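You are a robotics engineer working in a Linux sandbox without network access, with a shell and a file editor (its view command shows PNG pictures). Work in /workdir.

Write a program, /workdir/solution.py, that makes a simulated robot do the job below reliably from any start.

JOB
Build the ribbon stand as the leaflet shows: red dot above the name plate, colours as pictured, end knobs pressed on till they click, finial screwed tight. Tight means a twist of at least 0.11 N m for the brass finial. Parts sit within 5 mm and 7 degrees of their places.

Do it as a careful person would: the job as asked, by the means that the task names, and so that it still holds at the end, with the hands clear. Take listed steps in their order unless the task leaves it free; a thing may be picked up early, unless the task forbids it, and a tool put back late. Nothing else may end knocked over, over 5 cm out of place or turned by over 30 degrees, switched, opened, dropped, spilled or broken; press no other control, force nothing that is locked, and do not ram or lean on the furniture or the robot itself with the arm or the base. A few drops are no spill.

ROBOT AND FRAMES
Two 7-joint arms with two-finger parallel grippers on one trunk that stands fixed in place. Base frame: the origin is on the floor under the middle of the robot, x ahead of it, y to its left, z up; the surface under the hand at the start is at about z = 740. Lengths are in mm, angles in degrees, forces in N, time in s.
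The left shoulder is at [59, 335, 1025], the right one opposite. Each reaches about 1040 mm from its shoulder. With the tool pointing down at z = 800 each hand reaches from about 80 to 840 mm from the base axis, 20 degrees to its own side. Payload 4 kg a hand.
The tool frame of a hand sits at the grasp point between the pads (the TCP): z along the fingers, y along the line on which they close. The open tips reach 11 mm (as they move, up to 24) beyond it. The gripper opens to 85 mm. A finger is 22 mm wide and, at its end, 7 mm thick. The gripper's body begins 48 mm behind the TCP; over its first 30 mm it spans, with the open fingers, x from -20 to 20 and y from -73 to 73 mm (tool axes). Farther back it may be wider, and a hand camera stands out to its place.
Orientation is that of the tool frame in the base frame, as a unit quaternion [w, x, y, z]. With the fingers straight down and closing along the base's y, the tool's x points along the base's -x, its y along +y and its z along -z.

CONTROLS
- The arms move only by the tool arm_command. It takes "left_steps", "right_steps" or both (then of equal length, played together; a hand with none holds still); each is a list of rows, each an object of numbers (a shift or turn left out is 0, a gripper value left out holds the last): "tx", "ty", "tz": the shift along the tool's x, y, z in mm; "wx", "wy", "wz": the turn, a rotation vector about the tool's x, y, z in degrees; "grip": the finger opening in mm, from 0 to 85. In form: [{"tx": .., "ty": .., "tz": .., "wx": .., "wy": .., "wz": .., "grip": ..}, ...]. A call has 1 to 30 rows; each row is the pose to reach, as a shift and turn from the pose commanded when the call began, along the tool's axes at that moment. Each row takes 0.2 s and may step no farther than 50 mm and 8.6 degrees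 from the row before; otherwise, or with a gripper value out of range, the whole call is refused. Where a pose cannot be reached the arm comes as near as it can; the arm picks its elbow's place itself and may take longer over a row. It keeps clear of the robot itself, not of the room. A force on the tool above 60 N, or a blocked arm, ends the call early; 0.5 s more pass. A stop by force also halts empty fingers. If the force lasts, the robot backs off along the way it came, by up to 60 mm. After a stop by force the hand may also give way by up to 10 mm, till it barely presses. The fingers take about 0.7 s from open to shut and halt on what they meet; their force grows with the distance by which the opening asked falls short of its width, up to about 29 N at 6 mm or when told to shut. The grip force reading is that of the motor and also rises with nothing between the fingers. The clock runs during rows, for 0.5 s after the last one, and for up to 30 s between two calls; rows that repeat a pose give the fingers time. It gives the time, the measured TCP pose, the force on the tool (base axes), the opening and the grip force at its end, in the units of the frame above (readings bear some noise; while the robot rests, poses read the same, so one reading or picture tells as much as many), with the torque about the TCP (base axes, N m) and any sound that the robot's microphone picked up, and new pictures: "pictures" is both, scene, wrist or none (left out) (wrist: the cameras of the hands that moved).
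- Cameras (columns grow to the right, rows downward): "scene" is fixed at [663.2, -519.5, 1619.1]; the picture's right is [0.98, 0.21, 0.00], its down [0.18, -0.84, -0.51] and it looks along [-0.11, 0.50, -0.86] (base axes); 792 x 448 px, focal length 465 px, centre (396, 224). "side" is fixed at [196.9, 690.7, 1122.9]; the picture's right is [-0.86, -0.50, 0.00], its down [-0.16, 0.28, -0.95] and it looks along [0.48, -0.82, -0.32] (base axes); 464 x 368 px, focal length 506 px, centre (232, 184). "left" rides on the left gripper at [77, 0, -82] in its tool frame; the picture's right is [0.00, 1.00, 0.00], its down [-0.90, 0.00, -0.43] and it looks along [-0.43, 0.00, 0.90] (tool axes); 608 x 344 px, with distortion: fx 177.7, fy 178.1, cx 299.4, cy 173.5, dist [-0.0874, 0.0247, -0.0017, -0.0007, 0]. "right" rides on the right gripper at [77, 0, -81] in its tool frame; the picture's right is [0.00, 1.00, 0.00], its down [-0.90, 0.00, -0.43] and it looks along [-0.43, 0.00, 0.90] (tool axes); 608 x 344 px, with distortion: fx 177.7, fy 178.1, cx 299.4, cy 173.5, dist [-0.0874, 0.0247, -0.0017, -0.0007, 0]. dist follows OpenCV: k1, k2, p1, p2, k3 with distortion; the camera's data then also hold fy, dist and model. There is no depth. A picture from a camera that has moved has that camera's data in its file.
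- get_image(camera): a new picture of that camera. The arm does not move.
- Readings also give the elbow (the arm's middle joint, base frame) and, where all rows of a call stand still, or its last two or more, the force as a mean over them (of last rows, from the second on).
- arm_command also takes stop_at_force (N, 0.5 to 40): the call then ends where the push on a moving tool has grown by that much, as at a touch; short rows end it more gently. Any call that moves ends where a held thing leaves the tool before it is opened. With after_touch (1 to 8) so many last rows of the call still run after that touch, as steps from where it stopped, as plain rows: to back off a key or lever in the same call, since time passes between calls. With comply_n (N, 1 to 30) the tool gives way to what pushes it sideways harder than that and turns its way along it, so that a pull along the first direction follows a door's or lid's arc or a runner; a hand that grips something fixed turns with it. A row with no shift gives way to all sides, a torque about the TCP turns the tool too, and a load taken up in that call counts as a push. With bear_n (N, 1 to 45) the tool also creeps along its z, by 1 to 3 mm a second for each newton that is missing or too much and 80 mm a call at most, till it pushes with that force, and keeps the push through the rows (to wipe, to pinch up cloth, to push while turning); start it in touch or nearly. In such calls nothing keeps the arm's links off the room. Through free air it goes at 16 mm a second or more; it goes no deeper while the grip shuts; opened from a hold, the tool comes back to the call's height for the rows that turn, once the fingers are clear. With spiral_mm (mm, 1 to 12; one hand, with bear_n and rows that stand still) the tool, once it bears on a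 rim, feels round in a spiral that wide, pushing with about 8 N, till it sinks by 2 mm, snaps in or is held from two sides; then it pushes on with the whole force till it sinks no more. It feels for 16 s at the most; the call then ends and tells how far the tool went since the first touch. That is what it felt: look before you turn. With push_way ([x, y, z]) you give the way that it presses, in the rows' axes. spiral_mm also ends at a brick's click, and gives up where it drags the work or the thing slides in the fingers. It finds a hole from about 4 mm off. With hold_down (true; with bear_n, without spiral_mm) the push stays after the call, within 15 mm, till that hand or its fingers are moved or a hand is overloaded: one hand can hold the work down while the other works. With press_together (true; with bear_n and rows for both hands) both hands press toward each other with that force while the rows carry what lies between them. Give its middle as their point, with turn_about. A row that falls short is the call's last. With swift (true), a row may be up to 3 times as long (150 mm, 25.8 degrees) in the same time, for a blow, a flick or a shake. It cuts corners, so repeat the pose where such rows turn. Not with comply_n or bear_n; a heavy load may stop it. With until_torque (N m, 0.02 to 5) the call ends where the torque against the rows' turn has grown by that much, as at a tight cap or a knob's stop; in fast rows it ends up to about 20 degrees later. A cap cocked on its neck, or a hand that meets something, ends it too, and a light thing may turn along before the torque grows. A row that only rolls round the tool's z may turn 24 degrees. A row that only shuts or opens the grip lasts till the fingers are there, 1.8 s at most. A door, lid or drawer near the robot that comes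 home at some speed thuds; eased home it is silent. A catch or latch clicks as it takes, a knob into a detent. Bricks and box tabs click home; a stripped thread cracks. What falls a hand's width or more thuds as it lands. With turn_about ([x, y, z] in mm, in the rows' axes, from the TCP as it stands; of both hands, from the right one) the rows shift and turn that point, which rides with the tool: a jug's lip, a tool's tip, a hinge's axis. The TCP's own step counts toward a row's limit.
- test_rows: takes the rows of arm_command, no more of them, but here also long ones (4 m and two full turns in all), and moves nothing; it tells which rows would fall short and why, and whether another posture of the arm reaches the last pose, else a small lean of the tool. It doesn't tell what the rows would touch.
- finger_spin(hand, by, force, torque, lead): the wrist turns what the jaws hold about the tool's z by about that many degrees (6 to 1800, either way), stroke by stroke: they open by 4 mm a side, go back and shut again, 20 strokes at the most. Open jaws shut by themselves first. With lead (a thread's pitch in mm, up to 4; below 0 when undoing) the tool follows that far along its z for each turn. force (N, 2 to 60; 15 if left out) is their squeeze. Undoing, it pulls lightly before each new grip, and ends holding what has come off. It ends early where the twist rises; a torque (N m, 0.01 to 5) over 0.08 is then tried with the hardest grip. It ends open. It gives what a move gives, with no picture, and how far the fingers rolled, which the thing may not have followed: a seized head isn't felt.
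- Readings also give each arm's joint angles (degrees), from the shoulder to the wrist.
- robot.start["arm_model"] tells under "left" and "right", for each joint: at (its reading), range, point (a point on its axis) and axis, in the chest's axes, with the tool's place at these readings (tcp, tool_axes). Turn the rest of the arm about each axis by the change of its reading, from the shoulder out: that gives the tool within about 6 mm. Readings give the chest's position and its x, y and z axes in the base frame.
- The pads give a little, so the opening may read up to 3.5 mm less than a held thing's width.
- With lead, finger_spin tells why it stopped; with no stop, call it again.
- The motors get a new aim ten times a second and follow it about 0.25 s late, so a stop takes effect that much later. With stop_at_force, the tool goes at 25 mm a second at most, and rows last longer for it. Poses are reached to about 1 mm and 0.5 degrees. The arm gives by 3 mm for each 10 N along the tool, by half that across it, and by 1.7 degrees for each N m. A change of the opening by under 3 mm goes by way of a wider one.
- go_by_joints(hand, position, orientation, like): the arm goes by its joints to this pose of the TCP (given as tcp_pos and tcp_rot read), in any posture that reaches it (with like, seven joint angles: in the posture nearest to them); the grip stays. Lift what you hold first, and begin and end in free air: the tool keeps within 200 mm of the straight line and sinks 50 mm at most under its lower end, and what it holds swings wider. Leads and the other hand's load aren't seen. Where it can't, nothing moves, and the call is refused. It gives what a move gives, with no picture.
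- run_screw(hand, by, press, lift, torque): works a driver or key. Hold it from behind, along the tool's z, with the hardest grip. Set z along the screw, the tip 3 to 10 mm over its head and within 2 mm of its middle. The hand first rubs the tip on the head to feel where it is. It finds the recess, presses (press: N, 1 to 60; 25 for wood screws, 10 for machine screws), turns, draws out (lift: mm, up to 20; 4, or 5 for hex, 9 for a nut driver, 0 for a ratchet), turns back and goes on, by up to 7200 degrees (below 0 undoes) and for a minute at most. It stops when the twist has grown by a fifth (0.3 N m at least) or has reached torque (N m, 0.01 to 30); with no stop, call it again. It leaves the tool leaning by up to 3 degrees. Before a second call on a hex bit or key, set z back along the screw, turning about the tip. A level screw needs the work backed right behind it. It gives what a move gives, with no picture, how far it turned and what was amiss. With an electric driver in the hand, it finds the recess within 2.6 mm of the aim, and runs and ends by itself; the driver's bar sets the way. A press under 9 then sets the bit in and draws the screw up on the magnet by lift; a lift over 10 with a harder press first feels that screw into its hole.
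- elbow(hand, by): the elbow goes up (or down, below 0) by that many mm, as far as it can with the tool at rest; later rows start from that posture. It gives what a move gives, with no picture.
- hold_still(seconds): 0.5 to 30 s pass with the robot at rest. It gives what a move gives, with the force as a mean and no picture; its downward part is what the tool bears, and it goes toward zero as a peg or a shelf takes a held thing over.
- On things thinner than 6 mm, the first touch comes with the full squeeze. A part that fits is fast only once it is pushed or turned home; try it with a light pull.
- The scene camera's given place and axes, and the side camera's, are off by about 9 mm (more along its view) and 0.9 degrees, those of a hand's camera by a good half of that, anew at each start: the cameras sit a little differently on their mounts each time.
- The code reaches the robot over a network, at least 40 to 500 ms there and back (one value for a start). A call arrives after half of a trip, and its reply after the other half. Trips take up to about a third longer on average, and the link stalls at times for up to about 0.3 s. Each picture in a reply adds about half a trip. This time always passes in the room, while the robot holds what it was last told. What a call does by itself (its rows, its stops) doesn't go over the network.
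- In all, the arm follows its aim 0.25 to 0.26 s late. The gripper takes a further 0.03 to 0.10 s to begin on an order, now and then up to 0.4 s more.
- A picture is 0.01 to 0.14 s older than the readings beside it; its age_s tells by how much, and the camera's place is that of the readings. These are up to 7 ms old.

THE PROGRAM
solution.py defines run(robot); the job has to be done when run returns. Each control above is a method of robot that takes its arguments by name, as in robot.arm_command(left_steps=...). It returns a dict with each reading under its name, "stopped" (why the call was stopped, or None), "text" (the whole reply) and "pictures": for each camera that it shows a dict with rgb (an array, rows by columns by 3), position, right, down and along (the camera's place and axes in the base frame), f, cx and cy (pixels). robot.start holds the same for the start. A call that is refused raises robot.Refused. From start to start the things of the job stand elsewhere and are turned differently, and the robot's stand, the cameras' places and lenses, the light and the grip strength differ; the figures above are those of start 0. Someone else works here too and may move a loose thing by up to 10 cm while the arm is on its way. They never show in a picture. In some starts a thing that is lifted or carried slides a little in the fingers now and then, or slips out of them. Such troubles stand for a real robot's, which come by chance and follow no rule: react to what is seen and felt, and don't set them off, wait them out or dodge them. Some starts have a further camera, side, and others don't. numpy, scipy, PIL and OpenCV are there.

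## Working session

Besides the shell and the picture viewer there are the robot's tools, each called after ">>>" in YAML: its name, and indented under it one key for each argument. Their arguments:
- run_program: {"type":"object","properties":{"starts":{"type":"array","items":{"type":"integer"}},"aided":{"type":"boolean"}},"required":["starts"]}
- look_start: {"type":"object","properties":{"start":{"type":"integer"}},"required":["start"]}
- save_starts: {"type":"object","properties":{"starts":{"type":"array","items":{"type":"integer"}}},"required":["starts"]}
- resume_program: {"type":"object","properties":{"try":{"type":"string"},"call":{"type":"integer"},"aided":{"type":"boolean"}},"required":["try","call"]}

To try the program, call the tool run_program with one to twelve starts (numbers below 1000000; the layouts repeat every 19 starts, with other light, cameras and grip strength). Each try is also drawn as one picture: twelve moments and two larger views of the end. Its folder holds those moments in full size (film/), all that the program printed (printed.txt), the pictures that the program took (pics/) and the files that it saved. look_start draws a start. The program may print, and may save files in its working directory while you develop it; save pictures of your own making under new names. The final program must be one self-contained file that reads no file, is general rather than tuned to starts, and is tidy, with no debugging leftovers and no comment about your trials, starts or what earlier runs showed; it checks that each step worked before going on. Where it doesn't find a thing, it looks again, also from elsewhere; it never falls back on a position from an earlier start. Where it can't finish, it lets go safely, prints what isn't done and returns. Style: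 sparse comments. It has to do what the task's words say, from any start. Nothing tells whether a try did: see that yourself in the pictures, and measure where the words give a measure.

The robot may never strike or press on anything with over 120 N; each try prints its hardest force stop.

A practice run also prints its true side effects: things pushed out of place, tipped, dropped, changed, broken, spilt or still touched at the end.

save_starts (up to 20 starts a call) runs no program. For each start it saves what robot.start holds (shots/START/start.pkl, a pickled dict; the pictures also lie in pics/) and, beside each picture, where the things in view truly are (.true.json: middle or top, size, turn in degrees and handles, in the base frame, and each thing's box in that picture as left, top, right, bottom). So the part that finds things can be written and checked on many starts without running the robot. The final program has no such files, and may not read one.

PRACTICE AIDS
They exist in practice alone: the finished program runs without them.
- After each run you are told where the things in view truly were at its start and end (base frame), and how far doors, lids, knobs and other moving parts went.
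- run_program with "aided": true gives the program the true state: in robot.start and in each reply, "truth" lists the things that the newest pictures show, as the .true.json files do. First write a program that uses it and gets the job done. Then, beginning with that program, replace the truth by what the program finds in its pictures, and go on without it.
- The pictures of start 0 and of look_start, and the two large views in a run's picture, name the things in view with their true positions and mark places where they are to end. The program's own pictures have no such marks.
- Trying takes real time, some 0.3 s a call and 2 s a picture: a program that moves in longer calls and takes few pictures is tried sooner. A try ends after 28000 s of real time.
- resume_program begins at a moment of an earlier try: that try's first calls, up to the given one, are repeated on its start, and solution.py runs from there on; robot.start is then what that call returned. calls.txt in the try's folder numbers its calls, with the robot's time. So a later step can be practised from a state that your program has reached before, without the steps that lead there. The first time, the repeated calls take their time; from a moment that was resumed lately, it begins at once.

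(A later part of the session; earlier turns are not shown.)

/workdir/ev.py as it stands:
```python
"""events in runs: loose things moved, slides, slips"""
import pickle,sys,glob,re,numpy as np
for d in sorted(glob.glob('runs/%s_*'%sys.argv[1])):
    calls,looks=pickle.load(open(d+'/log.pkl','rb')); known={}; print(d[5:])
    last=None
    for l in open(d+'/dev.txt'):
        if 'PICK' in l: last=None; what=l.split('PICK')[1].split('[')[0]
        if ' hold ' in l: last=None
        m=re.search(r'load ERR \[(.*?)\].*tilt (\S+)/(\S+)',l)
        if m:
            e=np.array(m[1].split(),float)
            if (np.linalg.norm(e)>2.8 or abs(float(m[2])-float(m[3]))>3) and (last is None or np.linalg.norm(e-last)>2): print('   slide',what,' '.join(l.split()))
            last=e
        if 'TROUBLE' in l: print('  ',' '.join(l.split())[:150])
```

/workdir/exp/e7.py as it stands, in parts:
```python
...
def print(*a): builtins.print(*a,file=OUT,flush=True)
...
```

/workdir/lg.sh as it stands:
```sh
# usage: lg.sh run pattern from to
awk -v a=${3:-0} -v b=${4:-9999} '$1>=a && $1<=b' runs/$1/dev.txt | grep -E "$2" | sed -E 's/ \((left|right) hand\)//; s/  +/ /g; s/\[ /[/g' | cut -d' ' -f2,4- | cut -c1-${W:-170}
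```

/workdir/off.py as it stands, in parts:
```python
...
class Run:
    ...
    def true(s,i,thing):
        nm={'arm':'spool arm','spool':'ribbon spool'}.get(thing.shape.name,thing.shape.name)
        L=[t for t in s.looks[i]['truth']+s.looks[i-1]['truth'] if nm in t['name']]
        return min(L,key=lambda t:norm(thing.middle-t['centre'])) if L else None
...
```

View /workdir/runs/011_start16/film.png

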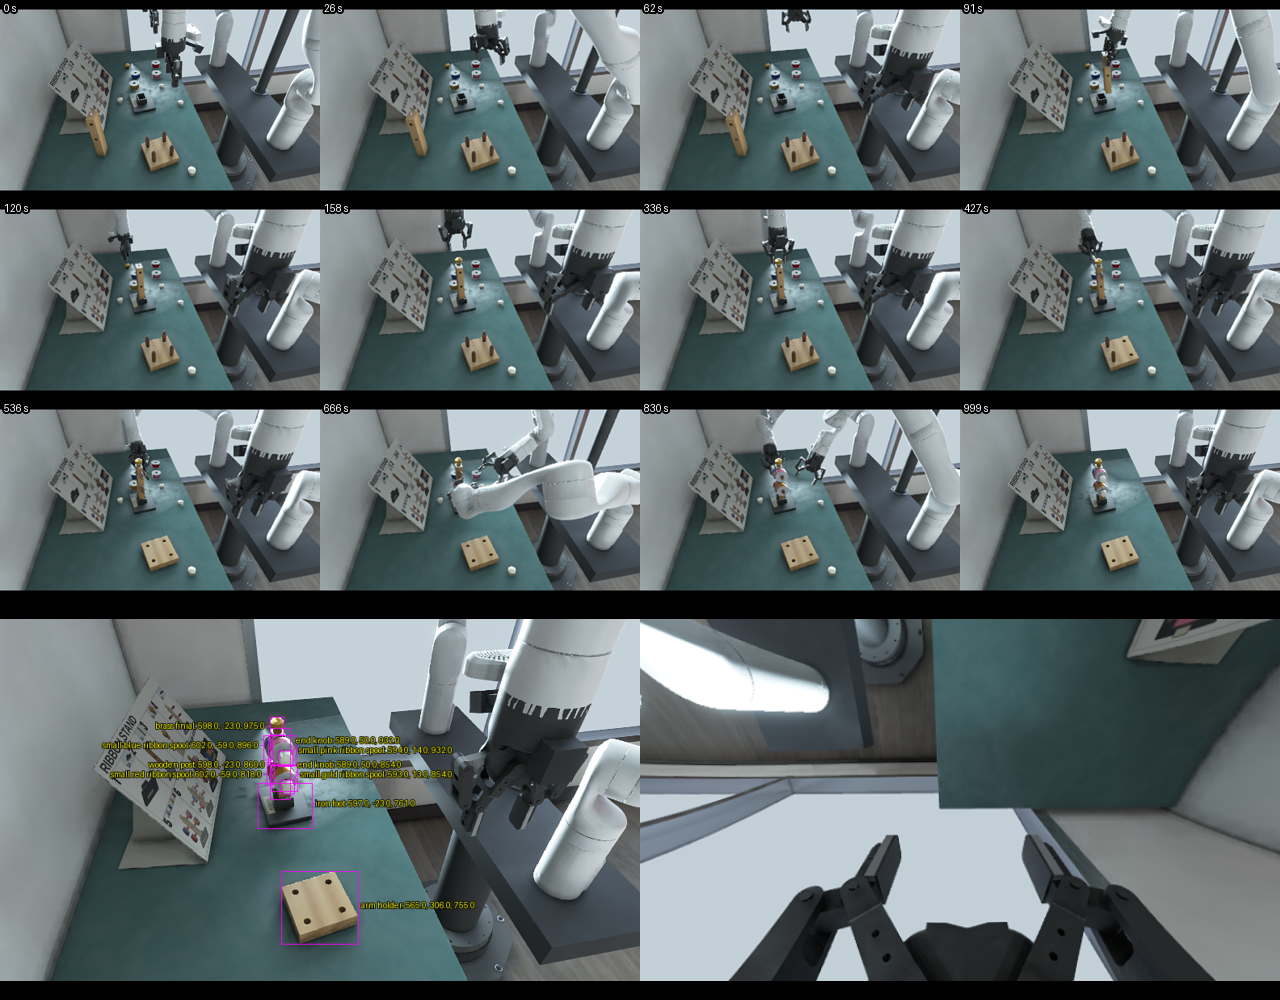

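```bash
cd /workdir && grep -n "=====" runs/011_start6/dev.txt | cut -c1-80; W=200 sh lg.sh 011_start6 . 95 150
```

```text
30:  29   61.1 ===== foot
53:  44  100.1 ===== post
82:  63  140.2 ===== finial
111:  76  173.6 ===== finial
147: 102  410.3 ===== arm for the pink spool
223: 148  499.0 ===== arm for the blue spool
254: 168  549.1 ===== arm for the gold spool
378: 240  697.3 ===== arm for the gold spool
501: 310  840.6 ===== arm for the gold spool
616: 378  995.7 ===== arm for the gold spool
658: 403 1052.0 ===== arm for the gold spool
95 r move<travel<park [411.9 -460.9 1119.1] n30 off [-1.4 -0.3 1.6] 0.5 el 52 F [0.7 -0.5 0.7] w 85.2 
96 r move<travel<park [390.7 -470.5 1109.2] n2 off [0.7 -0.5 -0.8] 0.3 el 51 F [-0.2 0.4 0.3] w 85.2 
97 l feel<screw_finial<do [506.9 16.5 994.7] n15 off [-0.3 -0.7 -0.2] 0.2 el 21 F [-0.4 -0.9 0.4] w 53.1 
98 l screw_finial<do<build [507.6 17.2 992.6] el 2 F [-0.1 0.2 -0.1] w 44.8 ['fingers rolled: 720.0', 'strokes: 6']
99 l screw_finial<do<build [508.1 17.4 991.2] el 6 F [1.4 -0.2 0.4] w 44.8 ['fingers rolled: 720.0', 'strokes: 6']
100 l screw_finial<do<build [507.7 14.8 990.4] el 9 F [-0.2 0.1 0.8] w 44.8 the twist at the wrist rose to the torque asked for ['fingers rolled: 682.0', 'strokes: 7']
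101 l grip<let_go<screw_finial [507.7 14.8 990.4] n2 off [0. 0. 0.] 0.0 el 9 F [0.5 0.3 -0.1] w 53.6 
102 l move<shift<screw_finial [507.9 14.8 1055.9] n9 off [0.2 -0. 0.5] 0.2 el 6 F [0.6 0.2 -0.2] w 53.6 
102 ===== arm for the pink spool
102 PICK arm left grip 0 [381.2 320.9 748. ]
103 l grip<pick_up<fetch [508. 14.9 1055.7] n2 off [0.2 0.1 0. ] 0.1 el 6 F [-0.4 0.6 0. ] w 39.7 
104 l move<travel<pick_up [380. 328.1 875.2] n15 off [-0.5 0.1 -0.6] 0.1 el 2 F [0.5 0.7 -0.6] w 39.7 
105 pic left look<look<pick_up #28
105 confirm arm True agree 0.73/104 moved 1.2 0.0 ERR [-0.8 0.6 0. ] yaw -85.0/95.6 tilt 0/0.0
106 l move<pick_up<fetch [379.2 328.9 855.5] n4 off [-0.3 0.2 -0.3] 0.1 el 6 F [-0.6 -0.4 0.9] w 39.7 
107 l feel<pick_up<fetch [379.4 328.4 810.9] n10 off [-0.1 -0.3 0.1] 0.1 el 19 F [-0.1 -0.3 -0.4] w 39.7 
108 l grip<pick_up<fetch [379.4 328.4 810.9] n2 off [-0. -0.1 0.1] 0.1 el 18 F [0.6 0. -0.1] w 14.9 
109 l move<shift<pick_up [379.8 328.2 876. ] n11 off [0.4 -0.3 0.1] 0.2 el 5 F [0.2 -0.8 -0.9] w 14.9 
109 load ERR [-0.5 0.5 0.1] yaw -85.0/95.5 tilt 0/0.2
110 l move<travel<insert [506.7 124.6 978.7] n29 off [-0.6 -0.1 0.8] 0.5 el 31 F [0.2 0.6 -0.2] w 14.9 
110 load ERR [-0.4 -0.3 0.9] yaw -7.0/166.8 tilt 90/90.1
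111 r move<travel<watch [396.3 -27.7 1001.3] n23 off [-0.5 0.9 -2.2] 0.3 el 9 F [-0.6 -0.8 -0.2] w 85.2 
112 pic left look<look<insert #29
113 pic right look<look<insert #30
113 confirm post True agree 0.66/322 moved 0.4 0.4 ERR [-1.1 0. 2.1] yaw 91.0/89.8 tilt 0/0.4
113 hold arm agree 0.55/124 moved 1.4 0.2 ERR [-0.4 0.2 -0.6] yaw -7.0/149.4 tilt 90/90.3
114 l move<insert<do [506.9 104.2 943.7] n9 off [-0.2 -0.5 -0.1] 0.3 el 31 F [0.3 -0.4 -0.8] w 14.9 
114 load ERR [-0.3 0.9 -1.3] yaw -48.0/98.3 tilt 90/90.6
115 l feel<push_home<insert [506.9 90.5 942.8] n30 off [-0.1 29.9 -1.2] 0.5 el 31 F [0.1 -0.3 -1.1] w 14.9 row 13: FSTOP 
116 l feel<push_home<insert [506.6 85.6 943. ] n22 off [-0.3 27.9 -1. ] 0.3 el 27 F [0.2 -0.2 -2.3] w 14.9 row 6: FSTOP 
117 l move<shift<insert [506.5 124.9 944.2] n12 off [-0.2 0.2 1.2] 0.6 el 30 F [-0.8 -0.1 0.2] w 14.9 
117 load ERR [-0.8 0.6 -0.8] yaw 79.0/66.6 tilt 90/90.5
118 l move<shift<insert [507.1 125.4 979.9] n5 off [0.5 0.6 1.3] 0.2 el 35 F [-0.5 -0.9 -0.5] w 14.9 
118 load ERR [-0.2 0.1 -1.1] yaw 67.0/88.0 tilt 90/90.4
119 pic left look<look<insert #31
120 pic right look<look<insert #32
120 confirm post True agree 0.68/322 moved 0.9 0.3 ERR [-0.6 -0. 2.1] yaw 90.0/89.6 tilt 0/0.5
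120 hold arm agree 0.58/124 moved 0.4 0.2 ERR [-0.2 0.9 -0.3] yaw 70.0/85.8 tilt 90/90.2
121 l move<insert<do [507.5 104.7 944.6] n9 off [-0.2 -0.2 0.7] 0.2 el 29 F [-0.2 0. 0.5] w 14.9 
121 load ERR [0.2 0.2 -1.6] yaw 71.0/72.4 tilt 90/90.3
122 l feel<push_home<insert [507.9 82.1 943.1] n30 off [0.5 21.3 -1. ] 0.4 el 26 F [1. -0.7 -3.6] w 14.9 row 17: FSTOP 
123 l feel<push_home<insert [507.7 76.3 942.8] n17 off [0.3 18.4 -1.4] 0.3 el 26 F [-0.1 1.4 -2.1] w 14.9 row 7: FSTOP 
124 l move<shift<insert [508.4 125.6 943.9] n15 off [0.5 0.8 1.1] 0.6 el 33 F [0. 0.5 -1.1] w 14.9 
124 load ERR [0. 0.1 -1.2] yaw 49.0/96.7 tilt 90/90.6
125 l move<shift<insert [508.1 125.4 978.7] n5 off [0. 0.2 0.3] 0.3 el 33 F [0.1 -0.4 -0.1] w 14.9 
125 load ERR [-0.3 0.9 -1.4] yaw 46.0/93.9 tilt 90/90.5
126 pic left look<look<insert #33
127 pic right look<look<insert #34
127 confirm post True agree 0.62/322 moved 0.5 0.2 ERR [0.1 -0.2 2.1] yaw 90.0/89.4 tilt 0/0.6
127 hold arm agree 0.54/123 moved 0.3 0.0 ERR [-0.3 0.7 -1.2] yaw 45.0/94.2 tilt 90/90.5
128 l move<insert<do [507.5 104.1 942.4] n9 off [-0.3 -1. 0.2] 0.1 el 27 F [0.8 0.4 -0.3] w 14.9 
128 load ERR [0.1 0.4 -0.5] yaw 43.0/94.2 tilt 90/90.5
129 l feel<push_home<insert [507.1 82.8 943.1] n30 off [-0.2 21.8 -0.7] 0.4 el 25 F [0.1 0.3 -2. ] w 14.9 row 17: FSTOP 
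130 l feel<push_home<insert [506.9 81.9 943.1] n17 off [-0.3 23.8 -0.8] 0.4 el 27 F [-0.2 -0.7 -3.9] w 14.9 row 3: FSTOP 
131 l move<shift<insert [507.6 126.3 943.3] n13 off [0.6 1.3 0.2] 0.6 el 33 F [0.1 0.2 0.2] w 14.9 
131 load ERR [-0.9 0.6 -0.6] yaw 36.0/103.1 tilt 90/90.7
132 l move<shift<insert [507.4 125.7 978.4] n5 off [0.1 0. 0.2] 0.4 el 34 F [-0.2 0.8 -0.4] w 14.9 
132 load ERR [-0. -0. -1.4] yaw 34.0/107.0 tilt 90/90.7
133 pic left look<look<insert #35
134 pic right look<look<insert #36
134 confirm post True agree 0.68/322 moved 0.7 0.4 ERR [0.1 -0.1 2.1] yaw 90.0/89.2 tilt 0/0.4
134 hold arm agree 0.57/123 moved 0.2 0.2 ERR [-0. 0. -0.5] yaw 33.0/112.8 tilt 90/90.5
135 l move<insert<do [508.7 104.7 945.3] n8 off [0.4 -0.3 0.4] 0.1 el 30 F [0.2 0.1 -0.5] w 14.9 
135 load ERR [0.2 0. -0.6] yaw 34.0/108.5 tilt 90/90.5
136 l feel<push_home<insert [508.6 93.7 944.5] n30 off [0.9 32.7 0.6] 0.1 el 24 F [-0.3 0.5 -1.1] w 14.9 row 11: FSTOP 
137 l feel<push_home<insert [508.6 90.6 942.6] n24 off [0.9 32.6 -1.3] 0.1 el 24 F [1. 0.8 -2.2] w 14.9 row 5: FSTOP 
138 l move<shift<insert [509.3 125.2 944.5] n11 off [0.6 0.2 1.9] 0.3 el 32 F [0.4 0.5 0.2] w 14.9 
138 load ERR [-0.1 0.5 -0.4] yaw 41.0/110.5 tilt 90/90.5
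139 l move<shift<insert [508.5 124.8 979.3] n5 off [-0.5 -0.3 0.7] 0.1 el 33 F [-0.3 -0.2 -0.6] w 14.9 
139 load ERR [0.1 0.1 -0.6] yaw 41.0/110.5 tilt 90/90.5
140 pic left look<look<insert #37
141 pic right look<look<insert #38
141 confirm post True agree 0.71/323 moved 0.3 0.2 ERR [-0.9 -0.1 2.1] yaw 90.0/89.1 tilt 0/0.4
141 hold arm agree 0.57/124 moved 0.5 0.3 ERR [0.1 0.2 -0.9] yaw 39.0/128.7 tilt 90/90.2
142 l move<insert<do [506.7 105.1 944. ] n9 off [-0.4 0.1 0.3] 0.4 el 27 F [0.4 0.2 -0.3] w 14.9 
142 load ERR [0. 0.5 -1.1] yaw 37.0/124.8 tilt 90/90.3
143 l feel<push_home<insert [508.1 81.4 943.5] n30 off [0.4 20.5 -0.5] 0.5 el 27 F [0.4 0.6 -3.5] w 14.9 row 18: FSTOP 
144 l feel<push_home<insert [507.5 69.9 943.6] n16 off [-0.2 11.9 -0.4] 0.4 el 23 F [-0.1 -0.4 -0.6] w 14.9 row 11: FSTOP 
145 l grip<let_go<insert [507.3 70. 944.3] n2 off [-0.2 0.1 0.7] 0.6 el 22 F [-0.6 0. 0.4] w 39.6 
146 l move<shift<insert [508.1 135.9 944.2] n9 off [0.5 1. 0.2] 0.5 el 30 F [0.2 0.2 -0.1] w 39.6 
147 pic left look<look<insert #39
148 pic right look<look<insert #40
148 confirm post True agree 0.66/287 moved 0.1 0.2 ERR [0.3 -0.1 2.1] yaw 90.0/89.0 tilt 0/0.4
148 confirm arm True agree 0.42/166 moved 0.6 1.1 ERR [-0.1 -5.6 2.7] yaw -35.0/-87.5 tilt 92/91.5
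148 ===== arm for the blue spool
148 PICK arm right grip 0 [388. 250.8 748. ]
149 l move<travel<park [389.5 470.7 1110. ] n29 off [-0.5 0.7 0. ] 0.4 el 34 F [0.2 -1.1 0.2] w 39.6 
150 r grip<pick_up<fetch [396.5 -28.2 1001.4] n2 off [0.2 -0.5 0.1] 0.1 el 8 F [0.4 0.4 -0.3] w 38.8 
```

```bash
cd /workdir && cat > t.py <<'E'
import pickle,numpy as np
calls,looks=pickle.load(open('runs/011_start16/log.pkl','rb'))
def show(cs):
    T={}
    for c in cs:
        for t in c[2].get('truth') or []: T[t['name'],round(t['centre'][0]/8),round(t['centre'][1]/8),round(t['centre'][2]/8)]=t
    for k,t in sorted(T.items()): print(t['name'],t['centre'],t['size'] if 'size' in t else '')
show(calls[:29]); print(); 
E
python3 t.py; cat runs/011_start16/printed.txt; ls runs/011_start16/film
```

```text
arm holder [564.0, 307.0, 755.0] [114.0, 114.0, 30.0]
brass finial [650.0, -380.0, 758.0] [30.0, 30.0, 36.0]
end knob [404.0, 28.0, 750.0] [28.0, 28.0, 21.0]
end knob [463.0, 401.0, 750.0] [28.0, 28.0, 21.0]
end knob [473.0, -132.0, 750.0] [28.0, 28.0, 21.0]
end knob [707.0, -50.0, 750.0] [28.0, 28.0, 21.0]
iron foot [597.0, -23.0, 761.0] [150.0, 110.0, 42.0]
ribbon stand leaflet [860.0, -74.0, 873.0] [420.0, 193.0, 265.0]
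small blue ribbon spool [607.0, -272.0, 755.0] [56.0, 56.0, 30.0]
small gold ribbon spool [623.0, -164.0, 755.0] [56.0, 56.0, 30.0]
small pink ribbon spool [483.0, -250.0, 755.0] [56.0, 56.0, 30.0]
small red ribbon spool [466.0, -374.0, 755.0] [56.0, 56.0, 30.0]
spool arm [523.0, 334.0, 789.0] [15.0, 15.0, 82.0]
spool arm [537.0, 266.0, 789.0] [15.0, 15.0, 82.0]
spool arm [592.0, 348.0, 789.0] [15.0, 15.0, 82.0]
spool arm [606.0, 279.0, 789.0] [15.0, 15.0, 82.0]
wooden post [784.0, 253.0, 848.0] [40.0, 28.0, 216.0]

The ribbon stand is built.
calls 337 clock 999 cpu 32
00_0s.png
01_26s.png
02_62s.png
03_91s.png
04_120s.png
05_158s.png
06_336s.png
07_427s.png
08_536s.png
09_666s.png
10_830s.png
11_999s.png
```

```bash
cd /workdir && grep -E "=====|PICK|TROUBLE" runs/011_start16/dev.txt | tail -12 | cut -c1-120; cat > t.py <<'E'
import pickle,numpy as np
calls,looks=pickle.load(open('runs/011_start16/log.pkl','rb'))
def show(cs):
    T={}
    for c in cs:
        for t in c[2].get('truth') or []: T[t['name'],round(t['centre'][0]/8),round(t['centre'][1]/8),round(t['centre'][2]/8)]=t
    for k,t in sorted(T.items()): print(t['name'],t['centre'],t['size'] if 'size' in t else '')
show(calls[-4:]); print(); 
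E
python3 t.py
```

```text
 205  671.0 ===== blue spool
 205  671.0 PICK blue spool right grip 0 [ 607.1 -270.7  740. ]
 231  737.3 ===== pink spool
 231  737.3 PICK pink spool left grip 0 [ 482.6 -248.8  740. ]
 254  795.5 ===== knob for the red spool
 254  795.5 PICK knob right grip 0 [ 472.7 -131.1  740. ]
 273  840.6 ===== knob for the gold spool
 273  840.6 PICK knob left grip 0 [462.1 401.8 740. ]
 293  887.9 ===== knob for the blue spool
 293  887.9 PICK knob right grip 0 [403.9  28.3 740. ]
 314  936.3 ===== knob for the pink spool
 314  936.3 PICK knob left grip 0 [706.9 -49.4 740. ]
arm holder [565.0, 306.0, 755.0] [114.0, 114.0, 30.0]
brass finial [598.0, -23.0, 975.0] [30.0, 30.0, 36.0]
end knob [589.0, 50.0, 854.0] [28.0, 28.0, 21.0]
end knob [589.0, 50.0, 932.0] [28.0, 28.0, 21.0]
end knob [606.0, -95.0, 818.0] [28.0, 28.0, 21.0]
end knob [606.0, -95.0, 896.0] [28.0, 28.0, 21.0]
iron foot [597.0, -23.0, 761.0] [150.0, 110.0, 42.0]
ribbon stand leaflet [860.0, -74.0, 873.0] [420.0, 193.0, 265.0]
small blue ribbon spool [602.0, -59.0, 896.0] [56.0, 56.0, 30.0]
small gold ribbon spool [593.0, 13.0, 854.0] [56.0, 56.0, 30.0]
small pink ribbon spool [594.0, 14.0, 932.0] [56.0, 56.0, 30.0]
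small red ribbon spool [602.0, -59.0, 818.0] [56.0, 56.0, 30.0]
spool arm [594.0, 8.0, 855.0] [15.0, 15.0, 82.0]
spool arm [594.0, 8.0, 933.0] [15.0, 15.0, 82.0]
spool arm [601.0, -54.0, 819.0] [15.0, 15.0, 82.0]
spool arm [601.0, -53.0, 897.0] [15.0, 15.0, 82.0]
wooden post [598.0, -23.0, 860.0] [40.0, 28.0, 216.0]
```

View /workdir/runs/011_start16/film/11_999s.png

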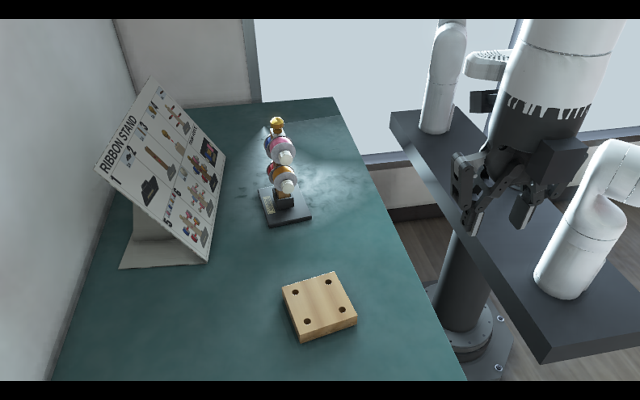

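```bash
cd /workdir && ls shots | tr '\n' ' '; cat > t.py <<'E'
import json,glob,numpy as np
for s in range(19):
    T={}
    for f in glob.glob(f'shots/{s}/pics/*.true.json')+glob.glob(f'shots/{s}/*.true.json'):
        j=json.load(open(f)); j=j if isinstance(j,list) else j.get('things',j)
        for t in j: T[t['name']]=t
    t=T.get('iron foot')
    if t:
        c=np.array(t.get('centre') or t.get('middle')); print(s,c,t.get('yaw'),'dist L %.0f R %.0f'%(np.hypot(c[0]-60,c[1]-330),np.hypot(c[0]-60,c[1]+330)))
E
python3 t.py; grep -h "PICK foot" runs/01[01]_*/dev.txt -H | cut -c1-100; W=200 sh lg.sh 011_start0 . 29 48; cat mock.py
```

```text
0 1 10 11 12 13 14 15 16 17 18 19 2 3 4 5 6 7 8 9 0 [617. -41. 761.] -46.0 dist L 669 R 628
1 [519.  66. 761.] 133.0 dist L 530 R 606
2 [603. -36. 761.] 91.0 dist L 655 R 617
3 [525.   1. 761.] 89.0 dist L 570 R 571
4 [580.  35. 761.] -133.0 dist L 598 R 635
5 [467.  -5. 761.] -3.0 dist L 527 R 521
6 [467.  35. 761.] 1.0 dist L 503 R 547
7 [581. 153. 761.] -84.0 dist L 550 R 710
8 [ 432. -142.  761.] 80.0 dist L 601 R 417
9 [562.  80. 761.] -103.0 dist L 561 R 648
10 [546.  26. 761.] 129.0 dist L 573 R 602
11 [530.  13. 761.] 96.0 dist L 567 R 582
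12 [440. 118. 761.] -88.0 dist L 435 R 587
13 [562. 151. 761.] -13.0 dist L 533 R 695
14 [447.  47. 761.] 105.0 dist L 479 R 540
15 [493. -44. 761.] -179.0 dist L 572 R 519
16 [597. -23. 761.] 97.0 dist L 643 R 619
17 [595.  44. 761.] 110.0 dist L 607 R 653
18 [516. -42. 761.] 14.0 dist L 588 R 539
runs/010_start10/dev.txt:  31   86.2 PICK foot left grip 0 [545.9  26.  740. ]
runs/010_start13/dev.txt:  31   89.7 PICK foot left grip 0 [562.1 151.6 740. ]
runs/011_start0/dev.txt:  29   61.9 PICK foot left grip 0 [616.9 -40.9 740. ]
runs/011_start1/dev.txt:  29   61.7 PICK foot left grip 0 [518.9  65.6 740. ]
runs/011_start4/dev.txt:  29   65.8 PICK foot right grip 0 [580.1  34.1 740. ]
runs/011_start4/dev.txt:  42  107.6 PICK foot right grip 0 [543. -41. 740.]
runs/011_start5/dev.txt:  29   63.5 PICK foot left grip 0 [467.3  -3.8 740. ]
runs/011_start6/dev.txt:  29   61.1 PICK foot right grip 0 [467.   35.8 740. ]
runs/011_start7/dev.txt:  29   69.7 PICK foot left grip 0 [581.4 153.3 740. ]
29 pic right look<look<survey #9
29 ===== foot
29 PICK foot left grip 0 [616.9 -40.9 740. ]
30 r move<travel<park [388.8 -471.1 1110. ] n10 off [-1.2 -1.1 0. ] 0.2 el 38 F [-0.6 -0.6 -0.7] w 85.1 
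31 l grip<pick_up<place_foot [390.4 470.4 1107.1] n2 off [0.4 -0.7 0.2] 0.2 el 43 F [0.3 -0.3 0.3] w 67.2 
32 l move<travel<pick_up [615.7 -40.7 841.9] n18 off [-1.2 0.2 -0.8] 0.4 el 15 F [0.5 0.4 0.1] w 67.2 
33 pic left look<look<pick_up #10
33 confirm foot True agree 0.78/243 moved 0.1 0.2 ERR [0. 0.2 0. ] yaw -46.0/-46.2 tilt 0/0.0
34 l move<pick_up<place_foot [617.4 -40.4 823.3] n4 off [0.4 0.4 0.6] 0.3 el 17 F [-0.2 0.8 0.5] w 67.2 
35 l feel<pick_up<place_foot [617.8 -40.6 777.5] n11 off [0.8 0.2 -0.2] 0.3 el 16 F [0.2 -0.7 0.3] w 67.2 
36 l grip<pick_up<place_foot [617.1 -41.3 778.2] n2 off [-0.3 -0.6 0.6] 0.4 el 15 F [-0.7 -1.7 -0.1] w 42.6 
37 l move<shift<pick_up [604.1 -32.6 778.1] n11 off [-13.2 8.4 -64.8] 3.7 el 17 F [1.5 -0.3 -8.8] w 42.6 row 11: the arm was blocked ['stops so far: 1']
37 load ERR [-0.1 -0.6 -0. ] yaw -46.0/-46.1 tilt 0/3.7
37 TROUBLE the left hand did not get through (stopped in row 11: the arm was blocked; the commanded pose is now the measured one)
38 l move<travel<set_down [595.4 -34.3 780. ] n9 off [-15. 11.7 -63.2] 5.3 el 35 F [-0.6 -0.3 -6.3] w 43.2 row 9: the arm was blocked ['stops so far: 2']
38 load ERR [0.5 0.3 -0.1] yaw -1.0/-0.5 tilt 2/5.3
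38 TROUBLE the left hand did not get through (stopped in row 9: the arm was blocked; the commanded pose is now the measured one)
39 l move<travel<set_down [592.5 -36.6 780.5] n5 off [-17.9 9.4 -62.7] 5.2 el 34 F [-0.3 0.8 -6.8] w 42.8 row 5: the arm was blocked ['stops so far: 3']
39 load ERR [0.8 0.2 0.4] yaw 0.0/-0.1 tilt 2/5.2
39 TROUBLE the left hand did not get through (stopped in row 5: the arm was blocked; the commanded pose is now the measured one)
40 l move<travel<set_down [594.9 -36.4 780.5] n5 off [-15.5 9.6 -62.7] 5.3 el 32 F [0.2 1.2 -6.7] w 42.8 row 5: the arm was blocked ['stops so far: 4']
40 load ERR [0.2 0.5 0.4] yaw -1.0/-0.3 tilt 2/5.2
40 TROUBLE the left hand did not get through (stopped in row 5: the arm was blocked; the commanded pose is now the measured one)
41 l move<travel<set_down [595.9 -34.6 780.3] n5 off [-14.5 11.4 -62.9] 5.0 el 33 F [1.4 0.2 -4.9] w 42.8 row 5: the arm was blocked ['stops so far: 5']
41 load ERR [0.2 0.2 0.2] yaw 0.0/0.3 tilt 2/5.0
41 TROUBLE the left hand did not get through (stopped in row 5: the arm was blocked; the commanded pose is now the measured one)
42 l move<travel<set_down [595.4 -37.3 780.4] n5 off [-15. 8.7 -62.8] 5.2 el 32 F [0.2 0. -6.9] w 43.3 row 5: the arm was blocked ['stops so far: 6']
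42 load ERR [0.7 -0.4 0.3] yaw 0.0/-0.2 tilt 2/5.2
42 TROUBLE the left hand did not get through (stopped in row 5: the arm was blocked; the commanded pose is now the measured one)
from dev import *
import json
class Mock:
    class Refused(Exception): pass
    def __init__(s,k):
        s.start=pickle.load(open(f'shots/{k}/start.pkl','rb')); s.r={k:v for k,v in s.start.items() if k!='pictures'}
        T={}
        for f in glob.glob(f'shots/{k}/pics/*.true.json'):
            j=json.load(open(f))
            for t in (j if isinstance(j,list) else j['things']): T[t['name'],tuple(t['centre'])]=t
        s.P={h:tcp(s.r,h) for h in('left','right')}; s.t=0; s.calls=0; s.pics=0; s.log=[]
    def put(s,h,p):
        s.P[h]=p; q=Rotation.from_matrix(p.R).as_quat(); s.r[h+'_tcp_pos']=p.p; s.r[h+'_tcp_rot']=[q[3],*q[:3]]
        s.r[h+'_elbow']=s.b.hands[h=='right'].elbow(p.out(WRIST))
    def rep(s,stopped=None): s.calls+=1; return {**s.r,'stopped':stopped,'text':'heard: snap'}
    def arm_command(s,left_steps=None,right_steps=None,stop_at_force=None,**k):
        h='left' if left_steps else 'right'; rows=left_steps or right_steps; p0=s.P[h]; s.t+=.2*len(rows)+.8
        for r in rows:
            s.put(h,p0@Pose([r.get(k,0) for k in('tx','ty','tz')],turn([r.get(k,0) for k in('wx','wy','wz')])))
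            if 'grip' in r: s.r[h+'_grip_width']=r['grip'] or s.width
            H=s.b.hands[h=='right']
            if stop_at_force and H.load and H.load.at(s.P[h]@H.hold).balls[:,2].min()<739.5: return s.rep('force')
        return s.rep()
    def go_by_joints(s,hand,position,orientation,like):
        s.put(hand,tcp({'a_tcp_pos':position,'a_tcp_rot':orientation},'a')); s.t+=6; return s.rep()
    def finger_spin(s,**k): return s.rep('the twist at the wrist rose to the torque asked for')
    def hold_still(s,**k): return s.rep()
def scenes():
    try: return pickle.load(open('scenes.pkl','rb'))
    except Exception: pass
    out={}
    for d in SETS:
        V,T,m,lf=dataset(d); S=Scene()
        for v in V: S.balance(v)
        S.take_stock(V); out[int(d[-2:])%19]=(S.table.pose.p,S.table.half,[(t.shape.name,t.pose.p,t.pose.R,t.colour) for t in S.things])
    pickle.dump(out,open('scenes.pkl','wb')); return out
BY={s.name:s for s in(FOOT,POST,HOLDER,LEAFLET,ARM,SPOOL,KNOB,FINIAL)}
class B(Builder):
    def look(s,hand): hand.robot.pics+=1; return None
    def confirm(s,*a,**k): return True
    def check_hold(s,*a): pass
    def pick_up(s,m):
        r=m.hand.robot; r.width=m.grip.width
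        r.log.append('%s%s%d'%(m.hand.name[0].upper(),m.part.shape.name[:2],GRIPS[m.part.shape].index(m.grip))); super().pick_up(m)
    def set_down(s,hand,goal,like):
        hand.robot.log.append('v'+('(%d,%d,%d)'%(*goal.p[:2],heading(goal.R[:,0])) if hand.load.shape is FOOT else '')); super().set_down(hand,goal,like)
    def watch(s,hand,slot,tool):
        ok=super().watch(hand,slot,tool); d=hand.other.pose.out(CAMERA)-slot.pose.out((0,0,slot.lead+10))
        if not ok or d[2]>150 : hand.robot.log.append('w%d'%(90-bearing(d)[1]) if ok else 'NOWATCH')
        return ok
def play(k,change=None):
    r=Mock(k); b=r.b=B(r); p,half,things=scenes()[k]
    def stock(v):
        b.scene.table=Table(p[:2],2*half,0); b.scene.things=[Thing(BY[n],Pose(p,R),c) for n,p,R,c in things]
        if change: change(b)
    b.scene.take_stock=stock
    t0=time.process_time(); b.build(); b.leave()
    print(k,'OK' if all(s.done for s in b.slots) else 'FAIL','cpu %.0f sim %.0f calls %d pics %d'%(time.process_time()-t0,r.t,r.calls,r.pics),' '.join(r.log),flush=True)
if __name__=='__main__':
    for k in ([int(a) for a in sys.argv[2:]] or sorted(scenes())[int(sys.argv[1])::2]): play(k)
```

```bash
cd /workdir && W=180 sh lg.sh 011_start4 'TROUBLE|confirm foot|shift<pick|set_down|load' 29 60; for s in 010_start10 011_start7; do W=180 sh lg.sh $s 'TROUBLE|shift<pick|travel<set_down' 29 42; done
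```

```text
32 confirm foot False agree 0.06/247 moved 0.0 0.0 ERR [37.1 74.1 0. ] yaw -134.0/-133.2 tilt 0/0.0
32 TROUBLE the foot is not where it was
42 confirm foot False agree 0.08/1023 moved 0.0 0.0 ERR [37.1 74.1 0. ] yaw -134.0/-133.2 tilt 0/0.0
45 confirm foot True agree 0.83/243 moved 0.3 0.8 ERR [0.2 -1. 0. ] yaw -134.0/-133.5 tilt 0/0.0
49 r move<shift<pick_up [543. -41.7 842.6] n11 off [-0.5 -0.7 -0.2] 0.3 el 70 F [-0.5 -0.2 -17.8] w 42.8 
49 load ERR [-0.4 -1. -0.4] yaw -134.0/-133.5 tilt 0/0.4
50 r move<travel<set_down [523.3 -0.4 843.1] n9 off [0.3 0.2 0.1] 0.2 el 42 F [0. 0.1 -17.8] w 42.8 
50 load ERR [0.3 -0.8 0.1] yaw -90.0/-90.2 tilt 0/0.1
51 pic right look<look<set_down #16
52 r move<set_down<place_foot [523.1 -0.5 819.2] n5 off [0.1 -0.5 -1.1] 0.3 el 46 F [0.5 0.2 -17.4] w 42.8 
52 load ERR [0.1 -1.5 -2.1] yaw -90.0/-89.7 tilt 1/0.1
53 r feel<set_down<place_foot [523. -0.3 786.7] n8 off [0. -0.3 0.4] 0.3 el 42 F [0.7 0.4 -17.3] w 42.8 
54 r feel<set_down<place_foot [523.4 -0.6 779.1] n14 off [0.4 -0.6 8.8] 0.6 el 40 F [0.3 -1.2 -13.9] w 42.8 row 10: FSTOP 
55 r grip<let_go<set_down [523. -1.2 776.9] n2 off [-0.4 -0.6 -2.2] 0.8 el 43 F [0. -1. 0.2] w 66.9 
56 r move<shift<set_down [523.4 -0.3 842.8] n7 off [0.4 0.9 0.9] 0.0 el 40 F [-0.7 0.2 -0.3] w 66.9 
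57 pic right look<look<set_down #17
57 confirm foot True agree 0.83/244 moved 1.5 0.1 ERR [0.5 -0.6 0. ] yaw -90.0/-89.9 tilt 0/0.0
39 l move<shift<pick_up [544.8 27.1 842.9] n11 off [-0.5 1.3 -0.1] 0.3 el 9 F [-0.1 0.6 -17.2] w 42.6 
40 l move<travel<set_down [546.1 25.2 843.6] n8 off [0.2 -0.7 0.2] 0.3 el 18 F [1.4 0.5 -16.7] w 42.6 
37 l move<shift<pick_up [581.5 152.8 842.4] n11 off [0.1 0. -0.4] 0.4 el 5 F [0. 0.4 -16.1] w 43.3 
38 l move<travel<set_down [582.3 114.2 842.7] n4 off [0.9 0.8 -0.2] 0.2 el 5 F [0. -0.1 -17.4] w 43.3 
```

```bash
cd /workdir && grep -B3 "TROUBLE" runs/011_start12/dev.txt | cut -c1-330; python3 ev.py 011 | cut -c1-200 | head -50
```

```text
  99  392.0    r move<travel<park [ 389.3 -470.  1108.2] n30 off [-0.7  0.  -1.8] 0.4 el 47 F [-0.4 -0.2 -0.6] w 39.7  
 100  393.4    l grip<pick_up<fetch [ 346.2  136.6 1040.9] n2 off [0.  0.1 0.1] 0.2 el 21 F [-0.4  0.3  0.4] w 38.9  
 101  397.5    l move<travel<pick_up [160.7 373.  959.5] n28 off [-179.6   -0.1   83.7] 98.3 el 61 F [-0.2 -0.4 -0.7] w 38.9  ["left hand out of reach, approached as far as the arm can: row 10 (row 10: the arm would meet the robot's body; short by 9.0 mm and 2.0 degrees)"]
 101  397.5 TROUBLE the left hand did not get through (out of reach)
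--
 153  527.3    r move<travel<park [ 388.4 -470.6 1109.2] n30 off [-1.6 -0.6 -0.8] 0.2 el 32 F [-0.5 -1.1  0.4] w 39.7  
 154  528.8    l grip<pick_up<fetch [338.8 152.5 945.7] n2 off [0.3 0.5 0.4] 0.2 el 10 F [ 1.4  0.1 -0.4] w 39.4  
 155  531.9    l move<travel<pick_up [138.  362.8 914.1] n26 off [-269.9  -27.5   38.3] 68.4 el 43 F [-0.4  0.3 -0.3] w 39.4  ["left hand out of reach, approached as far as the arm can: row 12 (row 12: the arm would meet the robot's body; short by 5.0 mm and 3.0 degrees)"]
 155  531.9 TROUBLE the left hand did not get through (out of reach)
--
 195  626.6    l move<travel<pick_up [ 686.3 -279.9  830.6] n1 off [-0.5 -0.6  0.4] 0.3 el 62 F [ 0.6 -0.5  1.2] w 80.2  
 196  626.6   pic left look<look<pick_up #52
 196  626.6 confirm red spool False agree 0.00/91 moved 0.0 0.0 ERR [ 51.6 -15.8   0. ] yaw -52.0/0.0 tilt 0/0.0
 196  626.6 TROUBLE the red spool is not where it was
011_start0
   slide  foot left grip 0  37 87.4 load ERR [-0.1 -0.6 -0. ] yaw -46.0/-46.1 tilt 0/3.7
   37 87.4 TROUBLE the left hand did not get through (stopped in row 11 (left hand): the arm was blocked; the commanded pose is now the measured one)
   38 90.4 TROUBLE the left hand did not get through (stopped in row 9 (left hand): the arm was blocked; the commanded pose is now the measured one)
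   39 92.6 TROUBLE the left hand did not get through (stopped in row 5 (left hand): the arm was blocked; the commanded pose is now the measured one)
   40 94.8 TROUBLE the left hand did not get through (stopped in row 5 (left hand): the arm was blocked; the commanded pose is now the measured one)
   41 97.0 TROUBLE the left hand did not get through (stopped in row 5 (left hand): the arm was blocked; the commanded pose is now the measured one)
   42 99.2 TROUBLE the left hand did not get through (stopped in row 5 (left hand): the arm was blocked; the commanded pose is now the measured one)
011_start1
   slide  arm left grip 1  156 540.1 load ERR [ 1.1 -1.3 2.5] yaw -155.0/-179.8 tilt 91/90.5
   slide  arm left grip 1  163 553.7 load ERR [ 1.4 -1. 3.3] yaw -164.0/-179.6 tilt 91/90.5
   slide  knob right grip 0  367 1034.7 load ERR [ 0.1 -0.7 0.9] yaw 175.0/-179.3 tilt 93/89.9
011_start11
011_start12
   101 397.5 TROUBLE the left hand did not get through (out of reach)
   155 531.9 TROUBLE the left hand did not get through (out of reach)
   196 626.6 TROUBLE the red spool is not where it was
011_start14
   129 477.3 TROUBLE the arm is not where it was
011_start16
   slide  arm left grip 0  125 475.5 load ERR [-0.5 -0.4 3.3] yaw 7.0/-174.0 tilt 90/89.6
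011_start3
   slide  gold spool right grip 3  222 743.1 load ERR [ 3.2 0.5 -0.8] yaw -4.0/173.9 tilt 89/89.7
   246 802.3 TROUBLE the blue spool was not between the fingers
011_start4
   32 79.8 TROUBLE the foot is not where it was
   slide  red spool left grip 0  210 691.7 load ERR [ 2.9 2.3 -1.5] yaw -28.0/119.6 tilt 69/70.5
   slide  red spool left grip 0  211 695.4 load ERR [-1.1 2.5 -1.8] yaw 0.0/179.3 tilt 90/91.2
   slide  red spool left grip 0  215 705.8 load ERR [-0.2 3.8 0.6] yaw 8.0/179.3 tilt 87/90.8
011_start5
   slide  pink spool right grip 0  275 866.4 load ERR [ 1.3 0.3 53.9] yaw -11.0/-0.0 tilt 0/0.2
   275 866.4 TROUBLE the pink spool slipped out of the fingers
   297 916.3 TROUBLE the pink spool is not where it was
   320 974.2 TROUBLE the pink spool is not where it was
   343 1025.1 TROUBLE the pink spool is not where it was
   364 1075.5 TROUBLE the pink spool is not where it was
011_start6
   slide  foot right grip 0  39 90.3 load ERR [ 0.1 -0.8 -2.9] yaw 90.0/90.3 tilt 1/0.4
   67 152.7 TROUBLE the finial is not where it was
   222 655.9 TROUBLE the arm for the gold spool does not go on
   292 799.4 TROUBLE the arm for the gold spool does not go on
   343 906.8 TROUBLE the arm did not stay on
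   387 1013.9 TROUBLE the arm was not between the fingers
   slide  arm left grip 0  415 1078.7 load ERR [-0.4 -0.5 -0.1] yaw -80.0/-179.5 tilt 94/90.2
   415 1078.7 TROUBLE the left hand did not get through (out of reach)
   417 1090.1 TROUBLE the left hand did not get through (out of reach)
011_start7
   slide  knob right grip 0  361 1130.8 load ERR [-0.4 -2.1 -0.7] yaw -173.0/179.6 tilt 93/89.7
011_start8
   50 132.0 TROUBLE the finial is not where it was
```

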